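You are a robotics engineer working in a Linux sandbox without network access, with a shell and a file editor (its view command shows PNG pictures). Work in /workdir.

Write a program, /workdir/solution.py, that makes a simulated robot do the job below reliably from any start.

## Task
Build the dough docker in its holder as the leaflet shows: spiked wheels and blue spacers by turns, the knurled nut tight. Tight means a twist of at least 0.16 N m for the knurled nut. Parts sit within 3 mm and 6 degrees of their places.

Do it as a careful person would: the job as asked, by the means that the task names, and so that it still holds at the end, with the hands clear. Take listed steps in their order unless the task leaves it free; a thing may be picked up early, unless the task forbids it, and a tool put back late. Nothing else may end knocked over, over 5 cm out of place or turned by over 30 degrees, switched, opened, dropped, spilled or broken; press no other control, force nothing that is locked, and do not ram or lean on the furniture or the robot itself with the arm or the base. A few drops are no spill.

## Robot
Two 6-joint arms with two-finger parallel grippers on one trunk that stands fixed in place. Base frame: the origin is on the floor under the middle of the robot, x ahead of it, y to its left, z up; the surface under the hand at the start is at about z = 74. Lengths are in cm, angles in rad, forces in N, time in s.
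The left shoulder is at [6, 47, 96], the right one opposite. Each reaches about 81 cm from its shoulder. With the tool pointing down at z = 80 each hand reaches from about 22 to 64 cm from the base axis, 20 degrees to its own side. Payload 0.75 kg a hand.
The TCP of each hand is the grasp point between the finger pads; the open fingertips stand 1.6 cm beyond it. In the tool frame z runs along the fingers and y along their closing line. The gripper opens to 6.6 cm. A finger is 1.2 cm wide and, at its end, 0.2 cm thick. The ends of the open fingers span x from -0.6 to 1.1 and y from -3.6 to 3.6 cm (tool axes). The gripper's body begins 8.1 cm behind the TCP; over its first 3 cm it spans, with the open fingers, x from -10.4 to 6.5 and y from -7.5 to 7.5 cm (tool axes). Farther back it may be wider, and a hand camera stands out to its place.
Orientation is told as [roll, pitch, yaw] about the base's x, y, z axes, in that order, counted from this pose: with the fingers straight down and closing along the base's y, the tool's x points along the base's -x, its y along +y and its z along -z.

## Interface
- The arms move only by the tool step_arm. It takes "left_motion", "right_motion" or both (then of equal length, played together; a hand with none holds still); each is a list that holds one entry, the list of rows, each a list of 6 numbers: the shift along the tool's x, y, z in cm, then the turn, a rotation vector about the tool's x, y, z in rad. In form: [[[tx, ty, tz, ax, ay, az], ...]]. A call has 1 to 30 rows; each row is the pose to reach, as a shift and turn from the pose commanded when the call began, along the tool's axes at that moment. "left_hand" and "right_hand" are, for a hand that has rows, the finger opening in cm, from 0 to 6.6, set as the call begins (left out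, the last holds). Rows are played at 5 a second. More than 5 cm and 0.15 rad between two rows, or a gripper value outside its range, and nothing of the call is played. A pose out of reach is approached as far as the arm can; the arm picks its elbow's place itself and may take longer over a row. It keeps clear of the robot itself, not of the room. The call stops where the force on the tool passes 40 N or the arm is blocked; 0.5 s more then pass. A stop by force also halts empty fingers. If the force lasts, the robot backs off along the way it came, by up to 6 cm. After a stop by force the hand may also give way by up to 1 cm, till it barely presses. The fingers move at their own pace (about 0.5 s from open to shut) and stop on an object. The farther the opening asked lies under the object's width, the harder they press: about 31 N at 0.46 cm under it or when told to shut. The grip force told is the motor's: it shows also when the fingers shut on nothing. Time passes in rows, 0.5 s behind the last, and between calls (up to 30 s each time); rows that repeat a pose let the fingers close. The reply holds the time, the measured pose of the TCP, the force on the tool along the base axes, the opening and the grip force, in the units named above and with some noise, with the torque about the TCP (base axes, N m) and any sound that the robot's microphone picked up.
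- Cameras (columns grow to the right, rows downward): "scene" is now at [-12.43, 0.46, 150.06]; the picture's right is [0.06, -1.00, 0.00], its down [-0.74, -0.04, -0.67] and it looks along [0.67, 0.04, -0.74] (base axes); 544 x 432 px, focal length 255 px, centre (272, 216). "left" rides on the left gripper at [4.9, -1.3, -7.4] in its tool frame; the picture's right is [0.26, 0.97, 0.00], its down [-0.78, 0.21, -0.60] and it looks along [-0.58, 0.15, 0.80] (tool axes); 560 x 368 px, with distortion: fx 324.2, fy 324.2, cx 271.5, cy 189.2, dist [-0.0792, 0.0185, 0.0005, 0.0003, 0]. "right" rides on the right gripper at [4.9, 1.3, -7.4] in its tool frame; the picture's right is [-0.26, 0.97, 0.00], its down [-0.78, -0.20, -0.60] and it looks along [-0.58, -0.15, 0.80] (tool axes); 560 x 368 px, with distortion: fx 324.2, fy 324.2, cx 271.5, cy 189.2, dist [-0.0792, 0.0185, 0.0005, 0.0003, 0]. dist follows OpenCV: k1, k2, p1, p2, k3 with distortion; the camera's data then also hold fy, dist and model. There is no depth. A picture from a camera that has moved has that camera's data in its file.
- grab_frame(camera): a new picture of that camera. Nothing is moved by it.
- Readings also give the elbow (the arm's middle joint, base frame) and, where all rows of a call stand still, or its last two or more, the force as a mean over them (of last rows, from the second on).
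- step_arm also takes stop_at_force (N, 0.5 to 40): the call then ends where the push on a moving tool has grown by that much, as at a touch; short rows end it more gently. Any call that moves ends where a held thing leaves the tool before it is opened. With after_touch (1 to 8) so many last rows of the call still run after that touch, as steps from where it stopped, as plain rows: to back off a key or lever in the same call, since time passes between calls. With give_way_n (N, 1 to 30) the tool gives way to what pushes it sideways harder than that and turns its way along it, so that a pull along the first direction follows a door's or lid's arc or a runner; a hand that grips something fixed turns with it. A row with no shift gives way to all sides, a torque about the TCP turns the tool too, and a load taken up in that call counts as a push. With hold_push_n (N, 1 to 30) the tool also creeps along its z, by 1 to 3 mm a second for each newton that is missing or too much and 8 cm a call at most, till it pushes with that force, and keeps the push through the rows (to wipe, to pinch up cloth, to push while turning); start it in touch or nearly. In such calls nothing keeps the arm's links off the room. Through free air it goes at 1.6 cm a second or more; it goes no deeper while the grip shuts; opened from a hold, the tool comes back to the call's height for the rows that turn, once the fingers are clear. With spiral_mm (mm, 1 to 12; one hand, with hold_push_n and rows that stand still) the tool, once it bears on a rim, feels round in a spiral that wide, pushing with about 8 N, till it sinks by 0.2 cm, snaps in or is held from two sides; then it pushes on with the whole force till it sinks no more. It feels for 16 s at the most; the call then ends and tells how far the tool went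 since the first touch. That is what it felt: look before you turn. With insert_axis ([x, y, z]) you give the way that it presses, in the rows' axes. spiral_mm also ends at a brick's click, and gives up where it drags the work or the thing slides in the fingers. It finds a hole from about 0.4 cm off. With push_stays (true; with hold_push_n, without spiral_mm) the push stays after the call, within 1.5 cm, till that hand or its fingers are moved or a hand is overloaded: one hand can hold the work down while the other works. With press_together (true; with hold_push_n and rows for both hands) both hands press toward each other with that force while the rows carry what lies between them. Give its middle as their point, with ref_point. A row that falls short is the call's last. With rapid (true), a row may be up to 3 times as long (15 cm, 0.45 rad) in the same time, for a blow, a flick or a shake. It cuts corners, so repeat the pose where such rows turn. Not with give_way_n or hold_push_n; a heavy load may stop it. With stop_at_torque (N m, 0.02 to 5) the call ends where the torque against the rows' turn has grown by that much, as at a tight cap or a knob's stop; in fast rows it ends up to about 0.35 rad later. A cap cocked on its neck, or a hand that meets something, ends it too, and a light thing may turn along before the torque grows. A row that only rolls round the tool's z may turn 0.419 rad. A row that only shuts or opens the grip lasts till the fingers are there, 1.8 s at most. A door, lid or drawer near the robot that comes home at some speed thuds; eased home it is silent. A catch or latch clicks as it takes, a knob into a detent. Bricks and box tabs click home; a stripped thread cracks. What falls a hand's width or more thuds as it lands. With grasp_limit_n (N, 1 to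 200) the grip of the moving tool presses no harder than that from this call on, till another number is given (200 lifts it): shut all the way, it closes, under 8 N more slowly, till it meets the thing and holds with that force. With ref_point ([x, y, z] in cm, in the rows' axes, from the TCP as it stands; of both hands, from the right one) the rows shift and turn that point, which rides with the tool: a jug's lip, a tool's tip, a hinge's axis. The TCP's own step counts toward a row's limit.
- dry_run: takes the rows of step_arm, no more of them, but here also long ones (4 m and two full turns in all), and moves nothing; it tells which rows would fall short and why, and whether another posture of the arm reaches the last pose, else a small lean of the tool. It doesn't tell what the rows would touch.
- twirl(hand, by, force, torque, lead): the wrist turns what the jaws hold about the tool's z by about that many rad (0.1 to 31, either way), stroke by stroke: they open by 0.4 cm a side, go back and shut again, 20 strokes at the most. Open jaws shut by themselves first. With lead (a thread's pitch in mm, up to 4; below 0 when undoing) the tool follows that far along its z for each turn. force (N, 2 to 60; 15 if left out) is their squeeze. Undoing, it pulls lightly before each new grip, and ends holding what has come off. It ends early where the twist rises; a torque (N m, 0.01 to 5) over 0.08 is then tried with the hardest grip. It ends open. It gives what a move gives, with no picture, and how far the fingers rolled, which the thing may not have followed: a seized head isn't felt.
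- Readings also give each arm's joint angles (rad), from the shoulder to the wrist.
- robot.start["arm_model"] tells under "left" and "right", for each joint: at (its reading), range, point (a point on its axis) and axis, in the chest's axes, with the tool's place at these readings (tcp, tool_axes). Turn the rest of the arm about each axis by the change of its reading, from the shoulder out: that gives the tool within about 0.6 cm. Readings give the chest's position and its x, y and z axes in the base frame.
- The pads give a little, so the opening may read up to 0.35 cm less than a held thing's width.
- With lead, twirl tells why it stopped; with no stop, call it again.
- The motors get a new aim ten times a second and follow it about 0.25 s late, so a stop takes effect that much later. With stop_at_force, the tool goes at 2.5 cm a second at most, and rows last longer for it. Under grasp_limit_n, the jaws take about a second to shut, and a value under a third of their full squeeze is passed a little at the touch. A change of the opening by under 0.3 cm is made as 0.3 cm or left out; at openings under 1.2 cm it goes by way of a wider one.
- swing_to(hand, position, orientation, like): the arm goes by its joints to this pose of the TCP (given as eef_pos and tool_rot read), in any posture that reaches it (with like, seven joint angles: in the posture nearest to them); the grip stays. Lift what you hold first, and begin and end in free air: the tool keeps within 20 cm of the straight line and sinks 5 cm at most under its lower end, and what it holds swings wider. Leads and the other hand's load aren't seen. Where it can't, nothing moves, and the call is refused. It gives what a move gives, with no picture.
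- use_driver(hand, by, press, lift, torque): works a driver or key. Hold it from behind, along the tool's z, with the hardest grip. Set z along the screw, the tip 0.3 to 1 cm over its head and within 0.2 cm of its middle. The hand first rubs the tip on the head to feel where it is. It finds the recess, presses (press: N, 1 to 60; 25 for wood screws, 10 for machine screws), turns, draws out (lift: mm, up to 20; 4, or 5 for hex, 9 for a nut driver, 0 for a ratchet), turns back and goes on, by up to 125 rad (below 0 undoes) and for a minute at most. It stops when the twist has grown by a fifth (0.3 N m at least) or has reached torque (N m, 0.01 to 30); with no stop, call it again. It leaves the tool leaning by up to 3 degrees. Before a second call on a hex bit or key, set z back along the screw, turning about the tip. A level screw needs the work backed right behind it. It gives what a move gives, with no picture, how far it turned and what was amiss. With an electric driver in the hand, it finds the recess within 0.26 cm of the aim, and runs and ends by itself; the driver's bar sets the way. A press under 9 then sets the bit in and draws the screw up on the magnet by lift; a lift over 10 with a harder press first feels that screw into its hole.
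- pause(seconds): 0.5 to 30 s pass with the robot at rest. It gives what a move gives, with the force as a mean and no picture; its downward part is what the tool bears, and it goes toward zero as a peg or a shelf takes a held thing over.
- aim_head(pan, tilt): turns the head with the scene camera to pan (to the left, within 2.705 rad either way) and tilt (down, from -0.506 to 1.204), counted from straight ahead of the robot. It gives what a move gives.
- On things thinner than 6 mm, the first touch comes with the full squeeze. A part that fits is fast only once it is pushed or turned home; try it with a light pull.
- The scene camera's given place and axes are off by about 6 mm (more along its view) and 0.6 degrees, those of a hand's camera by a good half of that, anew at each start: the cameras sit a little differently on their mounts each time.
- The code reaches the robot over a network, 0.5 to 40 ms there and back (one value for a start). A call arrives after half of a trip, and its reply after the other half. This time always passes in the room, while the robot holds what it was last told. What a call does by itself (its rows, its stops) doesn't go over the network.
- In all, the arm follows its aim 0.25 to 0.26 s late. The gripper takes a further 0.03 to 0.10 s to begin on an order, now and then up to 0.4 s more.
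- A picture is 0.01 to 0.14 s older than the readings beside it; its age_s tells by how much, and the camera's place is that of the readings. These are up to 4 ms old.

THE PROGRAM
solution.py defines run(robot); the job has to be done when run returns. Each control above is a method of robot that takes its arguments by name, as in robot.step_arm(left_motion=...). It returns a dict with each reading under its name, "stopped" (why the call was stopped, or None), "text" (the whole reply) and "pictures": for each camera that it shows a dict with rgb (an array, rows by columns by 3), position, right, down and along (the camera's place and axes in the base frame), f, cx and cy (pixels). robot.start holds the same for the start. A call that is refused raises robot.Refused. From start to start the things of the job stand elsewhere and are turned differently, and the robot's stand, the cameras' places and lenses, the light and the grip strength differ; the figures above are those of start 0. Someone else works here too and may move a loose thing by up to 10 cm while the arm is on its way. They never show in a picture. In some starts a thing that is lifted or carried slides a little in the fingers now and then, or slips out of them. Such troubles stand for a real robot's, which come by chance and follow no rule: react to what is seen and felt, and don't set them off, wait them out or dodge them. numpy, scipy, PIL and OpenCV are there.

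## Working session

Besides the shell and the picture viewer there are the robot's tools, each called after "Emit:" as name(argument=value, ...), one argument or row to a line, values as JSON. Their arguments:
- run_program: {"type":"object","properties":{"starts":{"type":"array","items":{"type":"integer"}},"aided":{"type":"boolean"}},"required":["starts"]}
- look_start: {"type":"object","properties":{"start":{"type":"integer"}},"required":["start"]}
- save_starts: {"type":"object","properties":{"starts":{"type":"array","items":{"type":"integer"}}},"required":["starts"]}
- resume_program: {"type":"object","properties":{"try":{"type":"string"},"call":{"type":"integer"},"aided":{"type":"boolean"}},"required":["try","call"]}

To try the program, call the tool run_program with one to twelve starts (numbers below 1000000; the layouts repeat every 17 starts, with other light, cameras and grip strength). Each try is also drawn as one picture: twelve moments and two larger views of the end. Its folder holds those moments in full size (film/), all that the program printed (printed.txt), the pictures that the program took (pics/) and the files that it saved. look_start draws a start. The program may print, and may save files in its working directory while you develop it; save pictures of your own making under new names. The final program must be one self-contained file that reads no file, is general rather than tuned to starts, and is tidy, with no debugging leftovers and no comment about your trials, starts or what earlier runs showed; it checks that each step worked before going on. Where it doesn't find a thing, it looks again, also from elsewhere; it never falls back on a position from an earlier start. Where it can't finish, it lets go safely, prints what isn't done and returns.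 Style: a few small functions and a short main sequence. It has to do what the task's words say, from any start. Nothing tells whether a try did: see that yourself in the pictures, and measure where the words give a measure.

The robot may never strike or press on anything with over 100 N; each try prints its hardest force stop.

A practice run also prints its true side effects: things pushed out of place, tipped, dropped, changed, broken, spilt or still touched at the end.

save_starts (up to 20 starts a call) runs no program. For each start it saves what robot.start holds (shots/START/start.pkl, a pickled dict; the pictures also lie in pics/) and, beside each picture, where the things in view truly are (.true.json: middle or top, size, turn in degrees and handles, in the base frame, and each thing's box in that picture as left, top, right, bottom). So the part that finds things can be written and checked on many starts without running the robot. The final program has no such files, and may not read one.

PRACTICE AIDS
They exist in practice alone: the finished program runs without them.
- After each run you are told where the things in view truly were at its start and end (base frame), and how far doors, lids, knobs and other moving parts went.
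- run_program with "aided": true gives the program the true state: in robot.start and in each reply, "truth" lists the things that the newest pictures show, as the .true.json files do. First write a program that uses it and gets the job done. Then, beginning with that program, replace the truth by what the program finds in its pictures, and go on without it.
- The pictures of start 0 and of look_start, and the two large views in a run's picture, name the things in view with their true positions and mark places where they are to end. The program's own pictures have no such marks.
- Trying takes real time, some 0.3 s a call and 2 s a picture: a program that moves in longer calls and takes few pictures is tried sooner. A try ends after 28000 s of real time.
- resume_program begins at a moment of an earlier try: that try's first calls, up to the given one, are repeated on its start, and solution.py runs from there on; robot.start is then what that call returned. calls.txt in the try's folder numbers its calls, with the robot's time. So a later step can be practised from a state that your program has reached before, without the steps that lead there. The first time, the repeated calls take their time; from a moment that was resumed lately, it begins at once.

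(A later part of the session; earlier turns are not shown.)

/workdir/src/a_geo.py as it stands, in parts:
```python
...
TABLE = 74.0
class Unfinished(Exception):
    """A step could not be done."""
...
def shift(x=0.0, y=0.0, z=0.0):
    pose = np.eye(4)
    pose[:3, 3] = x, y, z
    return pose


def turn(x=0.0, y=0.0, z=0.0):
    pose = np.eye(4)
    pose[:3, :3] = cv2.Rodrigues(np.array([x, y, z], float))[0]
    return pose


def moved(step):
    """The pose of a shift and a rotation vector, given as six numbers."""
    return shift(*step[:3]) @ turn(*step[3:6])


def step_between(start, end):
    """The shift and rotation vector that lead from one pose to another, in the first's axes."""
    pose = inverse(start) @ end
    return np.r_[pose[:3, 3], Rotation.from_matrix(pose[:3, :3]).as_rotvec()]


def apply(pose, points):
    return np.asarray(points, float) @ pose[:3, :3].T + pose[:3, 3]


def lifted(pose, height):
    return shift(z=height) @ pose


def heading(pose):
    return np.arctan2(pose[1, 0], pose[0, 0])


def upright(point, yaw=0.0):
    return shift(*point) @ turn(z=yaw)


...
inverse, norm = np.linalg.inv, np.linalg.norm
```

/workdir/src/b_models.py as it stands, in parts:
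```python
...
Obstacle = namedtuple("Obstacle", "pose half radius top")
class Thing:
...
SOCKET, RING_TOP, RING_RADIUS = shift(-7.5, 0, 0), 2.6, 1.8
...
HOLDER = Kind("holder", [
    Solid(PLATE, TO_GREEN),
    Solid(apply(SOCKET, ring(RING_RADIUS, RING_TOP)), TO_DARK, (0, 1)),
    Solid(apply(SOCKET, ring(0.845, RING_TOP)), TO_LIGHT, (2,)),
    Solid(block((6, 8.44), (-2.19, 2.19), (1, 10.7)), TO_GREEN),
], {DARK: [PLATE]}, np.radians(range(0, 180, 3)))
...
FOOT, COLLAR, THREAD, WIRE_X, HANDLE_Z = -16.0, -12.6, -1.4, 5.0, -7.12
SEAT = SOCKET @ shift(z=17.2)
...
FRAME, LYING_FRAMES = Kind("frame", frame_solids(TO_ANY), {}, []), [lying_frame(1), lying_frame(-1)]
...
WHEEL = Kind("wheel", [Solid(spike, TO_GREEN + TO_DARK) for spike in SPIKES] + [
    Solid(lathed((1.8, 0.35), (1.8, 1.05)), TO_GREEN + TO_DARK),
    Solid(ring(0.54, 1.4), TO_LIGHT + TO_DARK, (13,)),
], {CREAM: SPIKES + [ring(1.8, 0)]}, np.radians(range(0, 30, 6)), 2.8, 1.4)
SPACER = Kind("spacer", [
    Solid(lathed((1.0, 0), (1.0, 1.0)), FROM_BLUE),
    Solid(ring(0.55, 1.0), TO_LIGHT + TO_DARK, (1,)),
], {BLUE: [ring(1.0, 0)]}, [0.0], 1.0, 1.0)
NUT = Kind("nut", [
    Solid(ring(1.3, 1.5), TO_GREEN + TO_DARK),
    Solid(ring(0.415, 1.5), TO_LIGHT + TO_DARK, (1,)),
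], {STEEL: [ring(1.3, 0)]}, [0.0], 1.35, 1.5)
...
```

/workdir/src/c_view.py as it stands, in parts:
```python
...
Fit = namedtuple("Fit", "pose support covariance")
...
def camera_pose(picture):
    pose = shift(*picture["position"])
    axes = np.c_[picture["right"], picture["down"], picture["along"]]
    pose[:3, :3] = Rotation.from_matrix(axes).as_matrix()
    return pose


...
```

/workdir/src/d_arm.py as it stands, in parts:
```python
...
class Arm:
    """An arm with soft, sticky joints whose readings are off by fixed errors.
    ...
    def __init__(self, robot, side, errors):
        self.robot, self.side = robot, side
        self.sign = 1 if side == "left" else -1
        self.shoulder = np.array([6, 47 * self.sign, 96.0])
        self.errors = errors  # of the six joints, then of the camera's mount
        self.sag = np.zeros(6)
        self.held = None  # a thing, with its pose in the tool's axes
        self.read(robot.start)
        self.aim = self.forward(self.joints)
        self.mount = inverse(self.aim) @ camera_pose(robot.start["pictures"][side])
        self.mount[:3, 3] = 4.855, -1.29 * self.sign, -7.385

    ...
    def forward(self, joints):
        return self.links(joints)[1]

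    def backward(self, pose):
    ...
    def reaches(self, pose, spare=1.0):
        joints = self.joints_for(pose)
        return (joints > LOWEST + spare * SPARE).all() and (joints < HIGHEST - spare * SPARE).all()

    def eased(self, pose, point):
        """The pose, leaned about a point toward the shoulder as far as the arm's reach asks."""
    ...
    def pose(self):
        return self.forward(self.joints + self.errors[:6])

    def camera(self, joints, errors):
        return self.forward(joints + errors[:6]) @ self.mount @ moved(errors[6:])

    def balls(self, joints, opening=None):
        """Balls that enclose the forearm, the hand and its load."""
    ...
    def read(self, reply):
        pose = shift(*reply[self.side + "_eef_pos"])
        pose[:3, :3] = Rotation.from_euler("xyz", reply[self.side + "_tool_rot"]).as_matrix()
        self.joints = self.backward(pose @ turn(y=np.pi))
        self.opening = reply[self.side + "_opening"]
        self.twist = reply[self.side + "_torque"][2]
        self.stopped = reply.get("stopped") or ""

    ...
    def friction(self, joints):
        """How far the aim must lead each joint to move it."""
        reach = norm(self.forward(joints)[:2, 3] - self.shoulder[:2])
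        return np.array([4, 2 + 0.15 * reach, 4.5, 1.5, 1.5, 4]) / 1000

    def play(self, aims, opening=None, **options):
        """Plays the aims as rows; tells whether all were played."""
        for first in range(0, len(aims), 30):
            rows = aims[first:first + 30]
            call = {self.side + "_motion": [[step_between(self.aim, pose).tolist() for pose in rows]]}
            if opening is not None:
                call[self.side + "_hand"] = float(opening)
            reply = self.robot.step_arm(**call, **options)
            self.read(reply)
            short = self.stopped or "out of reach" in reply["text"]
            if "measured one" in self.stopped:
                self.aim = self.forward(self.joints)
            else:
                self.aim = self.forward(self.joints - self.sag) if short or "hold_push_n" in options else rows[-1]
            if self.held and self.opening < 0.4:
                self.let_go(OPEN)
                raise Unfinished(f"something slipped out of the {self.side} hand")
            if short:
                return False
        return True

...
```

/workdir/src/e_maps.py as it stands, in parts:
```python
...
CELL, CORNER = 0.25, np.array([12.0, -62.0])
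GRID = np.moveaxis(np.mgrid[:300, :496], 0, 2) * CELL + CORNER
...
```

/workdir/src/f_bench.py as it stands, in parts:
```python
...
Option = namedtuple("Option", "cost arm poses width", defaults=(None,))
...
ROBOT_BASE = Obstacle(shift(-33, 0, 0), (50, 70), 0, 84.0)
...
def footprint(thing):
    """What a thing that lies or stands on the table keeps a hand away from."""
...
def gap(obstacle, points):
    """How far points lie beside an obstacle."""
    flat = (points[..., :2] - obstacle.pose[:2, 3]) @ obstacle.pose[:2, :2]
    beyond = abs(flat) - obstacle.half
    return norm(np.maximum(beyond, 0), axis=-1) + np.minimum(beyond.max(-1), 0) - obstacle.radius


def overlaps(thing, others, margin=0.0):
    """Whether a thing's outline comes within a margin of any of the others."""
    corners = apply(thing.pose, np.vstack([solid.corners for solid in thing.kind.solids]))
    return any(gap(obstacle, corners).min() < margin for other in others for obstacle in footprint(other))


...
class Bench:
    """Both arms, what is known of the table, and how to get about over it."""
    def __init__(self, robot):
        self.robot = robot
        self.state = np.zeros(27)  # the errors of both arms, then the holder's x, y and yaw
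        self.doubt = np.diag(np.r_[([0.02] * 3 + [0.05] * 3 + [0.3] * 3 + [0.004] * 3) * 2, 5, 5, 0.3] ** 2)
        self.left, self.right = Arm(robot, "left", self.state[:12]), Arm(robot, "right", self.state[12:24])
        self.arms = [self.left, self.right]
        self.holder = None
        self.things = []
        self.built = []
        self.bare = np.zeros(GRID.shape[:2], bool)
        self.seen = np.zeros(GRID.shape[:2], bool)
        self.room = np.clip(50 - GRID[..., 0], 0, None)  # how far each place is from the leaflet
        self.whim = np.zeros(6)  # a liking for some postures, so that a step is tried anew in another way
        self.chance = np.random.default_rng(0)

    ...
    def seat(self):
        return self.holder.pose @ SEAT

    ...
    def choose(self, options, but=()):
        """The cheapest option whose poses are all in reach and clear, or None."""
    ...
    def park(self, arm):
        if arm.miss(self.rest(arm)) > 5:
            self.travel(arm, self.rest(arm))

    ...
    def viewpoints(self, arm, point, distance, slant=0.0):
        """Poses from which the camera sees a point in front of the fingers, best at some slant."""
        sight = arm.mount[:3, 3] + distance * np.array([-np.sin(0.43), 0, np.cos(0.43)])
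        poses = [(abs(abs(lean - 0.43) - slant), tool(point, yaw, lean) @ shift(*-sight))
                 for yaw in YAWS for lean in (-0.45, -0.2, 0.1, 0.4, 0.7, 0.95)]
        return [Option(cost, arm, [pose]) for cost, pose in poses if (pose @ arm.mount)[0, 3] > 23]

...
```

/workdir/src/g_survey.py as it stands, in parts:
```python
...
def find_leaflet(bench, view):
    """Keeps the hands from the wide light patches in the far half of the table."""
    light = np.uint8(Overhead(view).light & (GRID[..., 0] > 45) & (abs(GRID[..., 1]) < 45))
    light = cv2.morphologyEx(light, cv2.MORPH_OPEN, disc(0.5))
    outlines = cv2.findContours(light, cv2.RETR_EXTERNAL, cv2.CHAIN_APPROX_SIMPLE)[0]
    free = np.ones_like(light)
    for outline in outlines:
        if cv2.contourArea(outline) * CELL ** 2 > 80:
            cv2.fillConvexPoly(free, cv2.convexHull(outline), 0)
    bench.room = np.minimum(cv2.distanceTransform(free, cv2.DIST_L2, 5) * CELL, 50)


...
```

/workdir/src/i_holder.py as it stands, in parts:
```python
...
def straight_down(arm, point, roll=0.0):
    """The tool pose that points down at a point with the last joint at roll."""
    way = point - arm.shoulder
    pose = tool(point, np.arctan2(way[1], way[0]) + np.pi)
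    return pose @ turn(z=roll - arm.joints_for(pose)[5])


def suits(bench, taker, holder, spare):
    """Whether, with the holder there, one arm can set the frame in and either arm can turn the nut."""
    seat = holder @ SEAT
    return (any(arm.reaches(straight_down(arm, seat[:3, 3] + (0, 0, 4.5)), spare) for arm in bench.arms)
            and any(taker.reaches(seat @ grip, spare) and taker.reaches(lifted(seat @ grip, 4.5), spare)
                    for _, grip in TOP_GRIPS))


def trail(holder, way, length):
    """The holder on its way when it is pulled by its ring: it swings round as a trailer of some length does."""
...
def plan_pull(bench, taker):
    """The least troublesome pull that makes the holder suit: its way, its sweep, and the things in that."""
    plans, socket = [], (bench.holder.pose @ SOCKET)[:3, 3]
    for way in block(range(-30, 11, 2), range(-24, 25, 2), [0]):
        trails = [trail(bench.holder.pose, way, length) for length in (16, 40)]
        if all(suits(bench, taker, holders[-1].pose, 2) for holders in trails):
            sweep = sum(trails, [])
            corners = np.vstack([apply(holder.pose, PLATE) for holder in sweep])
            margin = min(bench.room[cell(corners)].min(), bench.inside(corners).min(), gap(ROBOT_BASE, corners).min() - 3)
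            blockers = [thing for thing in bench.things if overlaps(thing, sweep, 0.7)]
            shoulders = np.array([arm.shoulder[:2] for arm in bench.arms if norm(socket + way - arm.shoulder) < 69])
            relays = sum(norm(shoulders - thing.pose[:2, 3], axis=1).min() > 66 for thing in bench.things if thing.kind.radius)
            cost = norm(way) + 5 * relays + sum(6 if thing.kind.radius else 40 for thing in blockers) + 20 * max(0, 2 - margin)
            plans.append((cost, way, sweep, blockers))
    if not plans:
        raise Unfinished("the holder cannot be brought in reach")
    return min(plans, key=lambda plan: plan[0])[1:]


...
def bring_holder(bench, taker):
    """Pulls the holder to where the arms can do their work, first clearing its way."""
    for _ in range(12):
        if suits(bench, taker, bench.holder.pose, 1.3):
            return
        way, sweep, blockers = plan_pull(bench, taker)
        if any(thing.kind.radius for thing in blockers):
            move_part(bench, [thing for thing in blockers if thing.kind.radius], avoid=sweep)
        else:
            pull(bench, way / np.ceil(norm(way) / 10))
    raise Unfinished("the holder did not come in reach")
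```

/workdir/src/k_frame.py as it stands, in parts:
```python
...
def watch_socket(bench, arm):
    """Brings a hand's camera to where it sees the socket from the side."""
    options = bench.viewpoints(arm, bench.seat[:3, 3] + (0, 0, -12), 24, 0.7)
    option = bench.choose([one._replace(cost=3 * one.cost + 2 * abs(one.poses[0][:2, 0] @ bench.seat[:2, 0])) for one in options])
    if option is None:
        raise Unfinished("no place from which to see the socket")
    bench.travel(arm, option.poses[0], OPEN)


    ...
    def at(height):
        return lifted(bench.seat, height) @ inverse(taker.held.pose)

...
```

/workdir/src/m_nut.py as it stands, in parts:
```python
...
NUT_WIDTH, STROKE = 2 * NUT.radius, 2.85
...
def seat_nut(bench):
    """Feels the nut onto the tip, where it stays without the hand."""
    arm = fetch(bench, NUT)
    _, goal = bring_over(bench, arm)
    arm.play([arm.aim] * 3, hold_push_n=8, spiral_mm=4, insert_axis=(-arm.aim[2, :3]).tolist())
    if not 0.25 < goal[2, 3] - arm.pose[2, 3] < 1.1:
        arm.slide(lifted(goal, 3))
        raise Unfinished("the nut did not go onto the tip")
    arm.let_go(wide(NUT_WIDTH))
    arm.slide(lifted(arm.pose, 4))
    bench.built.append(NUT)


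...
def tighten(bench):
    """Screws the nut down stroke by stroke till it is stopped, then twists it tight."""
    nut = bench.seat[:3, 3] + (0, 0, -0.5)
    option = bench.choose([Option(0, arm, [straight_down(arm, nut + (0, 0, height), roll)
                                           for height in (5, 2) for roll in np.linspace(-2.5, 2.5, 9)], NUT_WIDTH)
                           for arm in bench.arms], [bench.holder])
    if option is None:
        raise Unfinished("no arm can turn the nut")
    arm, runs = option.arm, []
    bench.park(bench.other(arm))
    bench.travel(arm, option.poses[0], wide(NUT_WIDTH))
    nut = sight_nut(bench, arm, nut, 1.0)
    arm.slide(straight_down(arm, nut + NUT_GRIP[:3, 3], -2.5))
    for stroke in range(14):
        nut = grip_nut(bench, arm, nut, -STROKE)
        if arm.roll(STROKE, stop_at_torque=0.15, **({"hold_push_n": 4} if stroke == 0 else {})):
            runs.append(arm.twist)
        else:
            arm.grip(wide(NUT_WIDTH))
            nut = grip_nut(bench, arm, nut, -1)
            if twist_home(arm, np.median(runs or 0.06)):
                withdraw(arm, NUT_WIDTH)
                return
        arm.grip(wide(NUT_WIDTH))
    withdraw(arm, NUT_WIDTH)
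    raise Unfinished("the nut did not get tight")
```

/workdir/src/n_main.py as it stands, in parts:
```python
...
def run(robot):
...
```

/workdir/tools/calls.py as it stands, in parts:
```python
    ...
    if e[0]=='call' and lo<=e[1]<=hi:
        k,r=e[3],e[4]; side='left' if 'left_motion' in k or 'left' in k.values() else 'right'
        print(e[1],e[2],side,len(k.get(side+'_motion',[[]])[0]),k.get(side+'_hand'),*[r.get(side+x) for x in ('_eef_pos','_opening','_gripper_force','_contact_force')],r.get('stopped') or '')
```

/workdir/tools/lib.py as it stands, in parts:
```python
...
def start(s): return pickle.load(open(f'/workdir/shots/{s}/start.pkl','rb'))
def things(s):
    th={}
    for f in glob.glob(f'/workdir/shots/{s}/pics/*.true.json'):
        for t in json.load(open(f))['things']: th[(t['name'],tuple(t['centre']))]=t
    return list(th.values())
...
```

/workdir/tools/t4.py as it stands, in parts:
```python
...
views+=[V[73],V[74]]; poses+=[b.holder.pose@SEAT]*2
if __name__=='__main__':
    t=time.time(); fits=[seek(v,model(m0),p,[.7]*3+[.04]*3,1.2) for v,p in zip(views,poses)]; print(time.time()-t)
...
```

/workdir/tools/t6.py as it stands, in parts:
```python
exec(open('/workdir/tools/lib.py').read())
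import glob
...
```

```bash
cd /workdir && cat > tools/mock.py <<'E'
import sys,traceback
exec(open('/workdir/tools/lib.py').read())
np.set_printoptions(precision=1,suppress=True)
LEAF={0:(76.3,11),1:(57.3,8),2:(54.7,4),3:(66.5,-7),4:(73.7,8),5:(54.2,-7),6:(72.2,-10),7:(61.7,0),8:(50,-1),9:(68.2,3),10:(58,-12),11:(66,5),12:(64.7,0),13:(51.5,11),14:(58.2,-5),15:(66.5,-12),16:(68,-10)}
class World:
    class Refused(Exception): pass
    def __init__(s,n,seed=0):
        s.start=start(n); s.rng=rng=np.random.default_rng(seed*100+n); s.things=[]; s.t=0; s.calls=0; s.pics=0; s.on=[]; s.turned=0; s.notes=[]
        s.leaf=Obstacle(shift(LEAF[n][0]+10,LEAF[n][1]),(10,21),0,100)
        for t in things(n):
            c=np.r_[t['centre'][:2],TABLE]; y=np.radians(t['yaw']); k=t['name'].split()[-1]
            if k=='holder': s.holder=Thing(HOLDER,upright(c,y))
            elif k=='frame': s.things.append(Thing(LYING_FRAMES[int(rng.integers(2)) if seed else 0],upright(c,y)))
            elif k!='leaflet': s.things.append(Thing(dict(wheel=WHEEL,spacer=SPACER,nut=NUT)[k],upright(c,y)))
        def okay(t): 
            rest=[o for o in s.things+[s.holder] if o is not t]; P=apply(t.pose,np.vstack([q.corners for q in t.kind.solids]))
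            return not overlaps(t,rest,1.5) and not any(overlaps(o,[t],1.5) for o in rest) and P[:,0].min()>18.5 and gap(s.leaf,P).min()>1 and abs(P[:,1]).max()<52
        for kind,cnt in ((SPACER,4),(NUT,1)):
            while sum(t.kind is kind for t in s.things)<cnt:
                t=Thing(kind,upright((s.holder.pose[0,3]-rng.uniform(10,22),s.holder.pose[1,3]+rng.uniform(-18,12),TABLE)))
                if okay(t): s.things.append(t)
        if seed:
            for t in [s.holder]+list(rng.choice(s.things,2)):
                old=t.pose
                for _ in range(200):
                    t.pose=shift(*rng.uniform(-7,7,2))@old@turn(z=rng.normal(0,.15))
                    if okay(t): break
                else: t.pose=old
        s.state={k:v for k,v in s.start.items() if k!='pictures'}; s.cmd={}; s.held={'left':None,'right':None}
        s.arm={a:Arm(s,a,np.zeros(12)) for a in ('left','right')}
        for a in s.arm: s.cmd[a]=s.arm[a].aim; s.state[a+'_torque']=[0,0,0]
    def reply(s,**k):
        for a,p in s.cmd.items():
            s.state[a+'_eef_pos']=p[:3,3]; s.state[a+'_tool_rot']=Rotation.from_matrix((p@turn(y=np.pi))[:3,:3]).as_euler('xyz')
        s.calls+=1; return dict(s.state,**dict(dict(stopped=None,text=''),**k))
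    def aim_head(s,**k): return s.reply()
    def hand(s,a,o):
        p=s.cmd[a]; pad=apply(p,(.3,0,.8)); h=s.held[a]
        if o>0:
            s.state[a+'_opening']=o; s.held[a]=None
            if h and h[0] is not s.holder and not s.held['left' if a=='right' else 'right']:
                t=h[0]; seat=s.holder.pose@SEAT
                if norm(t.pose[:2,3]-seat[:2,3])<.5:
                    if t not in s.on: s.on.append(t)
                    if t in s.things: s.things.remove(t)
                elif t.kind.radius: assert t.pose[2,3]<TABLE+.5,'dropped'; s.notes.append('moved '+t.kind.name)
                else: s.notes.append('frame put down')
        elif not h:
            s.state[a+'_opening']=0
            for t in s.things+[s.holder]+[x for x in s.on if x.kind is NUT]:
                if t.kind is HOLDER: c=[(apply(t.pose@SOCKET,(0,0,1.8)),3.6)]
                elif t.kind.radius: c=[(apply(t.pose,(0,0,.7)),2*t.kind.radius)]
                else:
                    F=t.pose if t.kind is FRAME else t.pose@t.kind.lying; c=[(apply(F,(9.9,0,HANDLE_Z)),2.6),(apply(F,(0,0,-2.5)),1.)]
                for q,w in c:
                    if norm(q-pad)<1.1:
                        if t.kind.lying is not None: t.pose=t.pose@t.kind.lying; t.kind=FRAME
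                        s.held[a]=(t,inverse(p)@t.pose); s.state[a+'_opening']=w-.12
    def step_arm(s,**k):
        a='left' if 'left_motion' in k else 'right'; rows=k[a+'_motion'][0]; base=s.cmd[a]; arm=s.arm[a]; assert 1<=len(rows)<=30
        if a+'_hand' in k: assert 0<=k[a+'_hand']<=6.6; s.hand(a,k[a+'_hand'])
        s.t+=len(rows)/5+.5; out={}
        if 'spiral_mm' in k:
            t=s.held[a][0]; rows=[step_between(base,lifted(base,(s.holder.pose@SEAT)[2,3]-.55-t.pose[2,3]))]; out=dict(stopped='measured one')
        for r in rows:
            p=base@moved(r); d=step_between(s.cmd[a],p); roll=norm(d[:5])<1e-6
            if norm(d[:3])>5 or norm(d[3:])>(.419 if roll else .15): raise s.Refused(f'row too long {d}')
            if not arm.reaches(p,-.02): s.notes.append('REACH '+caller()); return s.reply(text='out of reach')
            h=s.held[a]; s.cmd[a]=p; arm.joints=arm.backward(p); arm.opening=s.state[a+'_opening']
            if h and h[0] is s.holder:
                way=(p@h[1]@SOCKET-s.holder.pose@SOCKET)[:3,3]*(1,1,0); s.holder.pose=trail(s.holder.pose,way,20)[-1].pose
                s.pulled=getattr(s,'pulled',0)+norm(way)
                for t in s.things:
                    if overlaps(t,[s.holder],-.1): s.notes.append('PUSHED '+t.kind.name)
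            elif h and h[0] in s.on:
                s.turned+=d[5]; s.state[a+'_torque']=[0,0,.3 if s.turned>38 else .05]
                if s.turned>38 and 'stop_at_torque' in k: return s.reply(stopped='torque; measured one')
            elif h: h[0].pose=p@h[1]
            B=arm.balls(arm.joints); held=[x[0] for x in s.held.values() if x]; pad=apply(p,(0,0,1))
            O=[('leaf',s.leaf),('slab',ROBOT_BASE),('table',Obstacle(np.eye(4),(200,200),0,TABLE-.3))]+[('holder',o) for o in footprint(s.holder)[2*(norm(pad-apply(s.holder.pose@SOCKET,(0,0,2)))<5):]]+[(t.kind.name,o) for t in s.things if t not in held and norm(t.pose[:3,3]-pad)>(3 if t.kind.radius else 10) for o in footprint(t)]
            if s.on: O+=[('axle',Obstacle(s.holder.pose@SOCKET,(0,0),.4,91.2))]*(norm(pad-(s.holder.pose@SEAT)[:3,3])>6)
            for name,o in O:
                b_=gap(o,B[:,:3])+(.25*(B[:,2]-TABLE) if name=='leaf' else 0); u=B[:,2]-o.top; g=(np.hypot(np.maximum(b_,0),np.maximum(u,0))+np.minimum(np.maximum(b_,u),0)-B[:,3]).min()
                if g<-.2: s.notes.append(f'HIT {name} {caller()}')
            oa=s.arm['left' if a=='right' else 'right']; C=oa.balls(oa.joints)
            if (norm(B[:,None,:3]-C[:,:3],axis=2)-C[:,3]-B[:,None,3]).min()<0: s.notes.append('HIT arm '+caller())
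        return s.reply(**out)
def caller(): return '>'.join(f.name for f in traceback.extract_stack() if f.name not in ('<module>','caller','step_arm','play','follow','attempt','run','one','<listcomp>'))
class Oracle:
    def __init__(s,w,pose): s.w,s.pose=w,pose; w.pics+=1
    def hide(s,*a): pass
    def sees(s,p):
        q=apply(inverse(s.pose),p); return q[2]>0 and abs(q[0]/q[2])<.85 and abs(q[1]/q[2])<.57
    def seek(s,solids,guess,*a):
        c=[t for t in s.w.things+s.w.on+[s.w.holder] if t.kind.solids is solids]; t=min(c,key=lambda t:norm(t.pose[:3,3]-guess[:3,3]))
        p=t.pose
        if t.kind is FRAME and t in s.w.on: p=s.w.holder.pose@SEAT
        if t.kind is NUT and t in s.w.on: p=shift(*t.pose[:3,3])
        return Fit(p,float(norm(p[:3,3]-guess[:3,3])<2 and s.sees(apply(p,(0,0,-12) if t.kind is FRAME else (-5,0,0) if t.kind is HOLDER else (0,0,0)))),None)
Arm.look=lambda s:Oracle(s.robot,s.camera(s.joints,s.errors))
Bench.learn_mount=lambda s,a:True
def head_view(b):
    for a in b.arms: b.park(a)
    return Oracle(b.robot,camera_pose(b.robot.start['pictures']['scene']))
def find_leaflet(b,v): b.room=np.clip(gap(b.robot.leaf,GRID),0,50); b.bare[:]=(GRID[...,0]>20)&(abs(GRID[...,1])<56)
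Bench.find_holder=lambda s,v,sp:Fit(s.robot.holder.pose,1.,None)
def lfh(s,a,v): s.holder=Thing(HOLDER,s.robot.holder.pose); return True
Bench.learn_from_holder=lfh
def note(s,v): s.things=[Thing(t.kind,t.pose) for t in s.robot.things if t.kind is not FRAME and not any(h and h[0] is t for h in s.robot.held.values())]
Bench.note=note
def find_tip(views,guess,reach):
    w=views[0].w; tip=(w.holder.pose@SEAT if w.on else [t for t in w.things if t.kind is FRAME][0].pose)[:3,3]; return tip,float(all(v.sees(tip) for v in views))
tops_stack=lambda *a:True
def one(n,seed):
    w=World(n,seed); h0=w.holder.pose; t=time.time(); run(w)
    print(f'== {n}/{seed} on {len(w.on)} t {w.t:.0f} calls {w.calls} pics {w.pics} cpu {time.time()-t:.0f} pulled {getattr(w,"pulled",0):.0f} socket {(h0@SOCKET)[:2,3]}->{(w.holder.pose@SOCKET)[:2,3]} yaw {np.degrees(heading(h0)):.0f}->{np.degrees(heading(w.holder.pose)):.0f}',dict(Counter(w.notes)),flush=True)
if __name__=='__main__':
    for a in sys.argv[1:]:
        n,_,seed=a.partition('/'); one(int(n),int(seed or 0))
E
export OMP_NUM_THREADS=1 OPENBLAS_NUM_THREADS=1; timeout 500 python3 tools/mock.py 7 6
```

```text
Traceback (most recent call last):
  File "/workdir/tools/mock.py", line 119, in <module>
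    n,_,seed=a.partition('/'); one(int(n),int(seed or 0))
                               ~~~^^^^^^^^^^^^^^^^^^^^^^^
  File "/workdir/tools/mock.py", line 115, in one
    w=World(n,seed); h0=w.holder.pose; t=time.time(); run(w)
                                                      ~~~^^^
  File "<string>", line 1507, in run
  File "<string>", line 1481, in attempt
  File "<string>", line 1315, in set_frame
  File "<string>", line 1295, in insert
  File "<string>", line 970, in withdraw
  File "<string>", line 443, in let_go
  File "<string>", line 439, in grip
  File "<string>", line 424, in play
  File "/workdir/tools/mock.py", line 81, in step_arm
    if s.on: O+=[('axle',Obstacle(s.holder.pose@SOCKET,(0,0),.4,91.2))]*(norm(pad-(s.holder.pose@SEAT)[:3,3])>6)
                ~~~~~~~~~~~~~~~~~~~~~~~~~~~~~~~~~~~~~~~~~~~~~~~~~~~~~~~^^~~~~~~~~~~~~~~~~~~~~~~~~~~~~~~~~~~~~~~~
TypeError: can't multiply sequence by non-int of type 'numpy.bool'
```

```bash
cd /workdir && sed -i 's/91.2))\]\*(norm(pad-(s.holder.pose@SEAT)\[:3,3\])>6)/91.2))]*int(norm(pad-(s.holder.pose@SEAT)[:3,3])>6)/; s/footprint(s.holder)\[2\*(norm/footprint(s.holder)[2*int(norm/' tools/mock.py; export OMP_NUM_THREADS=1 OPENBLAS_NUM_THREADS=1; (timeout 550 python3 tools/mock.py 7 0 1 2 3 4 5 > /tmp/m1.txt 2>&1 &  timeout 550 python3 tools/mock.py 6 8 9 10 11 12 13 > /tmp/m2.txt 2>&1; wait); cat /tmp/m1.txt /tmp/m2.txt
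```

```text
Setback: the axle's tip is not where it should be
Setback: the fingers did not get hold
Setback: the fingers did not get hold
Setback: the fingers did not get hold
Setback: the fingers did not get hold
Setback: the fingers did not get hold
The dough docker is built and its nut is tight.
== 7/0 on 11 t 604 calls 327 pics 87 cpu 15 pulled 7 socket [44.8  6.6]->[39.4  9.5] yaw -94->-79 {'HIT arm set_frame>insert>settle>slide': 10, 'HIT arm set_frame>insert>sink>slide': 6, 'HIT arm set_frame>insert>withdraw>let_go>grip': 4, 'HIT arm set_frame>insert>withdraw>slide': 1}
Setback: the wheel did not slide onto the axle
Setback: the wheel did not slide onto the axle
Setback: the wheel did not slide onto the axle
Setback: the wheel did not slide onto the axle
Setback: the fingers did not get hold
Setback: the fingers did not get hold
Setback: the fingers did not get hold
Setback: the fingers did not get hold
Setback: the fingers did not get hold
The dough docker is built and its nut is tight.
== 0/0 on 11 t 753 calls 397 pics 102 cpu 21 pulled 17 socket [61.7 11.6]->[50.  22.4] yaw -112->-78 {'PUSHED wheel': 6, 'HIT arm set_frame>insert>settle>slide': 10, 'HIT arm set_frame>insert>sink>slide': 6, 'HIT arm set_frame>insert>withdraw>let_go>grip': 4, 'HIT arm set_frame>insert>withdraw>slide': 1, 'moved wheel': 1}
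Setback: the fingers did not get hold
Setback: the spacer did not slide onto the axle
Setback: no way to hold the spacer over the axle
Setback: the spacer did not slide onto the axle
Setback: no way to hold the spacer over the axle
Setback: the axle's tip is not where it should be
Setback: no way to hold the spacer over the axle
Setback: the axle's tip is not where it should be
Setback: no way to hold the spacer over the axle
Setback: the axle's tip is not where it should be
Setback: the spacer did not slide onto the axle
Setback: the spacer did not slide onto the axle
Setback: no way to hold the spacer over the axle
Setback: the spacer did not slide onto the axle
Not done: put on spacer 3; put on wheel 4; put on spacer 4; put on wheel 5; put on the nut; tighten the nut
== 1/0 on 6 t 633 calls 324 pics 89 cpu 31 pulled 19 socket [ 40.2 -12. ]->[35.2  6.1] yaw 100->92 {'moved wheel': 1, 'HIT arm set_frame>insert>sink>slide': 5, 'HIT arm set_frame>insert>withdraw>let_go>grip': 4, 'moved spacer': 7, 'HIT table thread_part>fetch>pick>take>land>sink>slide': 2, 'HIT table thread_part>fetch>pick>take>shut_on>grip': 4}
Setback: the spacer did not slide onto the axle
Setback: the spacer did not slide onto the axle
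Setback: the spacer did not slide onto the axle
Setback: the spacer did not slide onto the axle
Setback: the spacer did not slide onto the axle
Setback: no way to hold the spacer over the axle
Setback: the spacer did not slide onto the axle
Setback: the spacer did not slide onto the axle
Traceback (most recent call last):
  File "/workdir/tools/mock.py", line 119, in <module>
    n,_,seed=a.partition('/'); one(int(n),int(seed or 0))
                               ~~~^^^^^^^^^^^^^^^^^^^^^^^
  File "/workdir/tools/mock.py", line 115, in one
    w=World(n,seed); h0=w.holder.pose; t=time.time(); run(w)
                                                      ~~~^^^
  File "<string>", line 1507, in run
  File "<string>", line 1481, in attempt
  File "<string>", line 1401, in seat_nut
  File "<string>", line 443, in let_go
  File "<string>", line 439, in grip
  File "<string>", line 424, in play
  File "/workdir/tools/mock.py", line 61, in step_arm
    if a+'_hand' in k: assert 0<=k[a+'_hand']<=6.6; s.hand(a,k[a+'_hand'])
                                                    ~~~~~~^^^^^^^^^^^^^^^^
  File "/workdir/tools/mock.py", line 46, in hand
    elif t.kind.radius: assert t.pose[2,3]<TABLE+.5,'dropped'; s.notes.append('moved '+t.kind.name)
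                               ^^^^^^^^^^^^^^^^^^^^
AssertionError: dropped
Setback: no way to grip the holder
Setback: no way to grip the holder
Setback: no way to grip the holder
Setback: no way to grip the holder
Setback: no way to grip the holder
Setback: no way to grip the holder
Setback: no way to grip the holder
Not done: set the frame in the holder; put on wheel 1; put on spacer 1; put on wheel 2; put on spacer 2; put on wheel 3; put on spacer 3; put on wheel 4; put on spacer 4; put on wheel 5; put on the nut; tighten the nut
== 6/0 on 0 t 157 calls 67 pics 23 cpu 45 pulled 0 socket [60.8  1.5]->[60.8  1.5] yaw -100->-100 {'HIT table set_frame>bring_holder>move_part>put_down>land>sink>slide': 6, 'moved wheel': 1, 'HIT table set_frame>bring_holder>move_part>put_down>withdraw>let_go>grip': 12, 'moved spacer': 3}
Setback: the spacer did not slide onto the axle
Setback: no way to hold the spacer over the axle
Setback: the axle's tip is not where it should be
Setback: no arm can turn the nut
Setback: no arm can turn the nut
Setback: no arm can turn the nut
Setback: the fingers did not get hold
Setback: the fingers did not get hold
Setback: the fingers did not get hold
Setback: no arm can turn the nut
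Not done: tighten the nut
== 8/0 on 11 t 585 calls 309 pics 84 cpu 21 pulled 13 socket [42.8 -2.8]->[35.5  7.1] yaw -93->-76 {'moved wheel': 1, 'PUSHED wheel': 6, 'moved spacer': 1, 'HIT leaf thread_part>bring_over>sight_tip>travel': 1}
Setback: the axle's tip is not where it should be
Setback: no way to hold the spacer over the axle
Setback: the wheel did not slide onto the axle
Setback: the wheel did not slide onto the axle
Setback: found no way to grip the next thing
Setback: the fingers did not get hold
Setback: the fingers did not get hold
Setback: the fingers did not get hold
Setback: the fingers did not get hold
Setback: the fingers did not get hold
Setback: the fingers did not get hold
Setback: the fingers did not get hold
Not done: tighten the nut
== 9/0 on 11 t 683 calls 369 pics 99 cpu 19 pulled 8 socket [43.9  3.5]->[39.2  8.8] yaw -2->-15 {'moved spacer': 1, 'moved wheel': 1, 'moved nut': 1}
Setback: the holder is not where it was
Setback: the fingers did not get hold
Setback: the frame is not to be seen
Setback: the frame is not to be seen
Setback: the frame is not to be seen
Setback: the frame is not to be seen
Setback: the frame is not to be seen
Not done: set the frame in the holder; put on wheel 1; put on spacer 1; put on wheel 2; put on spacer 2; put on wheel 3; put on spacer 3; put on wheel 4; put on spacer 4; put on wheel 5; put on the nut; tighten the nut
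== 10/0 on 0 t 4236 calls 1336 pics 856 cpu 55 pulled 11 socket [ 45.2 -16.8]->[ 36.7 -11.2] yaw 71->42 {'moved spacer': 1, 'frame put down': 1, 'HIT leaf recover>search>look_at>travel': 15}
Setback: the spacer did not slide onto the axle
Setback: the spacer did not slide onto the axle
Setback: the axle's tip is not where it should be
Setback: found no way to grip the next thing
Setback: the fingers did not get hold
Setback: the fingers did not get hold
Setback: the fingers did not get hold
Setback: the fingers did not get hold
Setback: the fingers did not get hold
Setback: the fingers did not get hold
Setback: the fingers did not get hold
Not done: tighten the nut
== 11/0 on 11 t 648 calls 367 pics 100 cpu 26 pulled 25 socket [54.1 -8. ]->[43.2 13.3] yaw 112->100 {'moved spacer': 2}
Setback: no free way for the right arm
Setback: no free way for the right arm
Setback: the axle's tip is not where it should be
Setback: the spacer did not slide onto the axle
Setback: the spacer did not slide onto the axle
Setback: found no way to grip the next thing
Setback: the wheel did not slide onto the axle
Setback: the wheel did not slide onto the axle
Setback: found no way to grip the next thing
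Setback: the fingers did not get hold
Setback: the fingers did not get hold
Setback: the fingers did not get hold
Setback: the fingers did not get hold
Setback: the fingers did not get hold
Setback: the fingers did not get hold
Setback: the fingers did not get hold
Not done: tighten the nut
== 12/0 on 11 t 833 calls 443 pics 116 cpu 40 pulled 18 socket [51.4  1. ]->[38.2  7.8] yaw -90->-57 {'moved wheel': 2, 'HIT table set_frame>bring_holder>move_part>put_down>land>sink>slide': 2, 'moved spacer': 3, 'HIT table set_frame>bring_holder>move_part>put_down>withdraw>let_go>grip': 4, 'moved nut': 1}
Setback: the fingers did not get hold
Setback: the fingers did not get hold
Setback: the frame is not to be seen
Setback: the frame is not to be seen
Setback: the frame is not to be seen
Setback: the frame is not to be seen
Setback: the frame is not to be seen
Not done: set the frame in the holder; put on wheel 1; put on spacer 1; put on wheel 2; put on spacer 2; put on wheel 3; put on spacer 3; put on wheel 4; put on spacer 4; put on wheel 5; put on the nut; tighten the nut
== 13/0 on 0 t 4214 calls 1332 pics 818 cpu 63 pulled 9 socket [38.4 -7.4]->[30.7 -4.2] yaw 91->68 {'moved nut': 1, 'moved wheel': 1, 'frame put down': 1, 'HIT leaf recover>search>look_at>travel': 152, 'HIT leaf recover>search>look_at>park>travel': 27}
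```

```bash
cd /workdir && python3 - <<'E'
def sub(f,a,b,n=1):
    s=open(f).read(); assert s.count(a)>=1,(f,a); open(f,'w').write(s.replace(a,b) if n==0 else s.replace(a,b,n))
f='/workdir/tools/mock.py'
sub(f,"b.room=np.clip(gap(b.robot.leaf,GRID),0,50)","b.room=np.clip(gap(b.robot.leaf,GRID),-50,50)")
sub(f,"s.cmd[a]=s.arm[a].aim;","s.cmd[a]=s.arm[a].aim; s.at[a]=s.cmd[a];")
sub(f,"s.cmd={};","s.cmd={}; s.at={};")
sub(f,"for a,p in s.cmd.items():","for a,p in s.at.items():")
sub(f,"p=s.cmd[a]; pad=apply(p,(.3,0,.8))","p=s.at[a]; pad=apply(p,(.3,0,.8))")
sub(f,"h=s.held[a]; s.cmd[a]=p; arm.joints=arm.backward(p);","h=s.held[a]; s.cmd[a]=p; q=arm.backward(p); fr=arm.friction(q)*('spiral_mm' not in k); arm.joints=np.clip(arm.joints,q-fr,q+fr); p=s.at[a]=arm.forward(arm.joints);")
sub(f,"out=dict(stopped='measured one')","out=dict(stopped='measured one'); base=s.cmd[a]=s.at[a]")
sub(f,"return s.reply(stopped='torque; measured one')","s.cmd[a]=p; return s.reply(stopped='torque; measured one')")
sub(f,"return s.reply(text='out of reach')","s.cmd[a]=s.at[a]; return s.reply(text='out of reach')")
sub(f,"*(1,1,0); s.holder.pose=","*(1,1,0); way=way*max(0,1-2/(norm(way)+1e-9)); s.holder.pose=")
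sub(f,"else: s.notes.append('frame put down')","""else:
                    s.notes.append('frame put down'); t.kind=max(LYING_FRAMES,key=lambda K:(t.pose@inverse(K.lying))[2,2]); t.pose=t.pose@inverse(t.kind.lying)""")
sub(f,"Bench.note=note","""def note2(s,v): note(s,v); s.seen|=norm(GRID-v.pose[:2,3],axis=2)<25
Bench.note=note2""")
sub(f,"def one(n,seed):","""_U=Unfinished.__init__
def one(n,seed):""")
sub('/workdir/src/g_survey.py','''    bench.room = np.minimum(cv2.distanceTransform(free, cv2.DIST_L2, 5) * CELL, 50)
''','''    outside, inside = (cv2.distanceTransform(side, cv2.DIST_L2, 5) * CELL for side in (free, 1 - free))
    bench.room = np.minimum(outside, 50) - inside
''')
sub('/workdir/src/f_bench.py','np.clip(50 - GRID[..., 0], 0, None)','50 - GRID[..., 0]')
f='/workdir/src/i_holder.py'
sub(f,'(0, 0, 4.5)), spare) for arm','(0, 0, 1.8)), spare) for arm')
sub(f,'holders[-1].pose, 2)','holders[-1].pose, 1.8)')
sub(f,'bench.holder.pose, 1.3)','bench.holder.pose, 1.25)')
f='/workdir/src/k_frame.py'
sub(f,'''    options = bench.viewpoints(arm, bench.seat[:3, 3] + (0, 0, -12), 24, 0.7)
    option = bench.choose([one._replace(cost=3 * one.cost + 2 * abs(one.poses[0][:2, 0] @ bench.seat[:2, 0])) for one in options])
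''','''    option = bench.choose([Option(3 * cost + 2 * abs(pose[:2, 1] @ bench.seat[:2, 1]), arm, [pose, lifted(pose, 5)])
                           for cost, _, (pose,), _ in bench.viewpoints(arm, bench.seat[:3, 3] + (0, 0, -12), 25, 0.7)])
''')
f='/workdir/src/m_nut.py'
sub(f,'''[straight_down(arm, nut + (0, 0, height), roll)
                                           for height in (5, 2) for roll in np.linspace(-2.5, 2.5, 9)], NUT_WIDTH)''','''[arm.eased(straight_down(arm, nut + (0, 0, height), roll), nut)
                                           for height in (5, 2) for roll in np.linspace(-2.5, 2.5, 9)], NUT_WIDTH)''')
E
export OMP_NUM_THREADS=1 OPENBLAS_NUM_THREADS=1; (timeout 550 python3 tools/mock.py 7 0 1 2 3 4 5 14 15 > /tmp/m1.txt 2>&1 &  timeout 550 python3 tools/mock.py 6 8 9 10 11 12 13 16 > /tmp/m2.txt 2>&1; wait); cat /tmp/m1.txt /tmp/m2.txt | cut -c1-330
```

```text
The dough docker is built and its nut is tight.
== 7/0 on 11 t 429 calls 245 pics 61 cpu 6 pulled 0 socket [44.8  6.6]->[44.8  6.6] yaw -94->-94 {}
The dough docker is built and its nut is tight.
== 0/0 on 11 t 474 calls 267 pics 65 cpu 20 pulled 13 socket [61.7 11.6]->[49.7 15.6] yaw -112->-77 {}
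The dough docker is built and its nut is tight.
== 1/0 on 11 t 492 calls 279 pics 66 cpu 24 pulled 10 socket [ 40.2 -12. ]->[36.2 -3. ] yaw 100->92 {'moved wheel': 1}
Setback: no arm can turn the nut
The dough docker is built and its nut is tight.
== 2/0 on 11 t 454 calls 251 pics 63 cpu 6 pulled 0 socket [38.   8.5]->[38.   8.5] yaw -90->-90 {}
Setback: found no way to grip the next thing
Setback: no arm can turn the nut
The dough docker is built and its nut is tight.
== 3/0 on 11 t 566 calls 315 pics 73 cpu 37 pulled 14 socket [51.8 -2.6]->[40.8  6.4] yaw -76->-57 {'moved spacer': 3, 'moved wheel': 1}
The dough docker is built and its nut is tight.
== 4/0 on 11 t 504 calls 288 pics 67 cpu 27 pulled 13 socket [58.4  9.4]->[45.4 11.4] yaw -104->-67 {'moved spacer': 2}
The dough docker is built and its nut is tight.
== 5/0 on 11 t 483 calls 270 pics 64 cpu 19 pulled 8 socket [46.7  1. ]->[44.7  9. ] yaw -94->-88 {'moved wheel': 1}
The dough docker is built and its nut is tight.
== 14/0 on 11 t 531 calls 294 pics 67 cpu 24 pulled 16 socket [ 45.3 -16.7]->[35.3 -4.8] yaw 105->77 {'moved wheel': 2}
Setback: the holder is not where it was
Setback: the holder is not where it was
Setback: the holder is not where it was
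Setback: no way to grip the holder
Setback: no way to grip the holder
Setback: the holder is not where it was
Setback: the holder is not where it was
Not done: set the frame in the holder; put on wheel 1; put on spacer 1; put on wheel 2; put on spacer 2; put on wheel 3; put on spacer 3; put on wheel 4; put on spacer 4; put on wheel 5; put on the nut; tighten the nut
== 15/0 on 0 t 162 calls 54 pics 26 cpu 44 pulled 0 socket [53.4 -4.6]->[53.4 -4.6] yaw -150->-150 {'moved spacer': 2}
Setback: no way to grip the holder
Setback: no way to grip the holder
Setback: no way to grip the holder
Setback: no way to grip the holder
Setback: no way to grip the holder
Setback: no way to grip the holder
Setback: no way to grip the holder
Not done: set the frame in the holder; put on wheel 1; put on spacer 1; put on wheel 2; put on spacer 2; put on wheel 3; put on spacer 3; put on wheel 4; put on spacer 4; put on wheel 5; put on the nut; tighten the nut
== 6/0 on 0 t 149 calls 55 pics 22 cpu 45 pulled 0 socket [60.8  1.5]->[60.8  1.5] yaw -100->-100 {'moved spacer': 3}
Setback: the fingers did not get hold
Setback: the fingers did not get hold
The dough docker is built and its nut is tight.
== 8/0 on 11 t 519 calls 281 pics 71 cpu 13 pulled 8 socket [42.8 -2.8]->[36.8  3.2] yaw -93->-78 {}
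Setback: no arm can turn the nut
The dough docker is built and its nut is tight.
== 9/0 on 11 t 477 calls 262 pics 65 cpu 14 pulled 4 socket [43.9  3.5]->[41.9  7.5] yaw -2->-13 {}
Setback: the holder is not where it was
The dough docker is built and its nut is tight.
== 10/0 on 11 t 509 calls 283 pics 69 cpu 26 pulled 13 socket [ 45.2 -16.8]->[36.1 -8.8] yaw 71->36 {'moved spacer': 1}
Setback: no way to grip the holder
Setback: found no way to grip the next thing
The dough docker is built and its nut is tight.
== 11/0 on 11 t 508 calls 290 pics 72 cpu 31 pulled 20 socket [54.1 -8. ]->[46.5 10.7] yaw 112->111 {'moved spacer': 1}
Setback: found no way to grip the next thing
The dough docker is built and its nut is tight.
== 12/0 on 11 t 550 calls 312 pics 71 cpu 42 pulled 12 socket [51.4  1. ]->[40.4  6. ] yaw -90->-63 {'moved wheel': 1, 'moved spacer': 2, 'moved nut': 1}
Setback: found no way to grip the next thing
Setback: found no way to grip the next thing
Setback: found no way to grip the next thing
Setback: found no way to grip the next thing
Setback: found no way to grip the next thing
Setback: found no way to grip the next thing
Setback: found no way to grip the next thing
Not done: put on the nut; tighten the nut
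== 13/0 on 10 t 419 calls 230 pics 64 cpu 22 pulled 4 socket [38.4 -7.4]->[34.4 -5.4] yaw 91->79 {'moved wheel': 1}
Setback: found no way to grip the next thing
Setback: no arm can turn the nut
Setback: no arm can turn the nut
Setback: no arm can turn the nut
The dough docker is built and its nut is tight.
== 16/0 on 11 t 570 calls 310 pics 76 cpu 35 pulled 11 socket [48.4 -2.9]->[40.5  5.1] yaw -77->-64 {'moved spacer': 2, 'moved wheel': 1}
```

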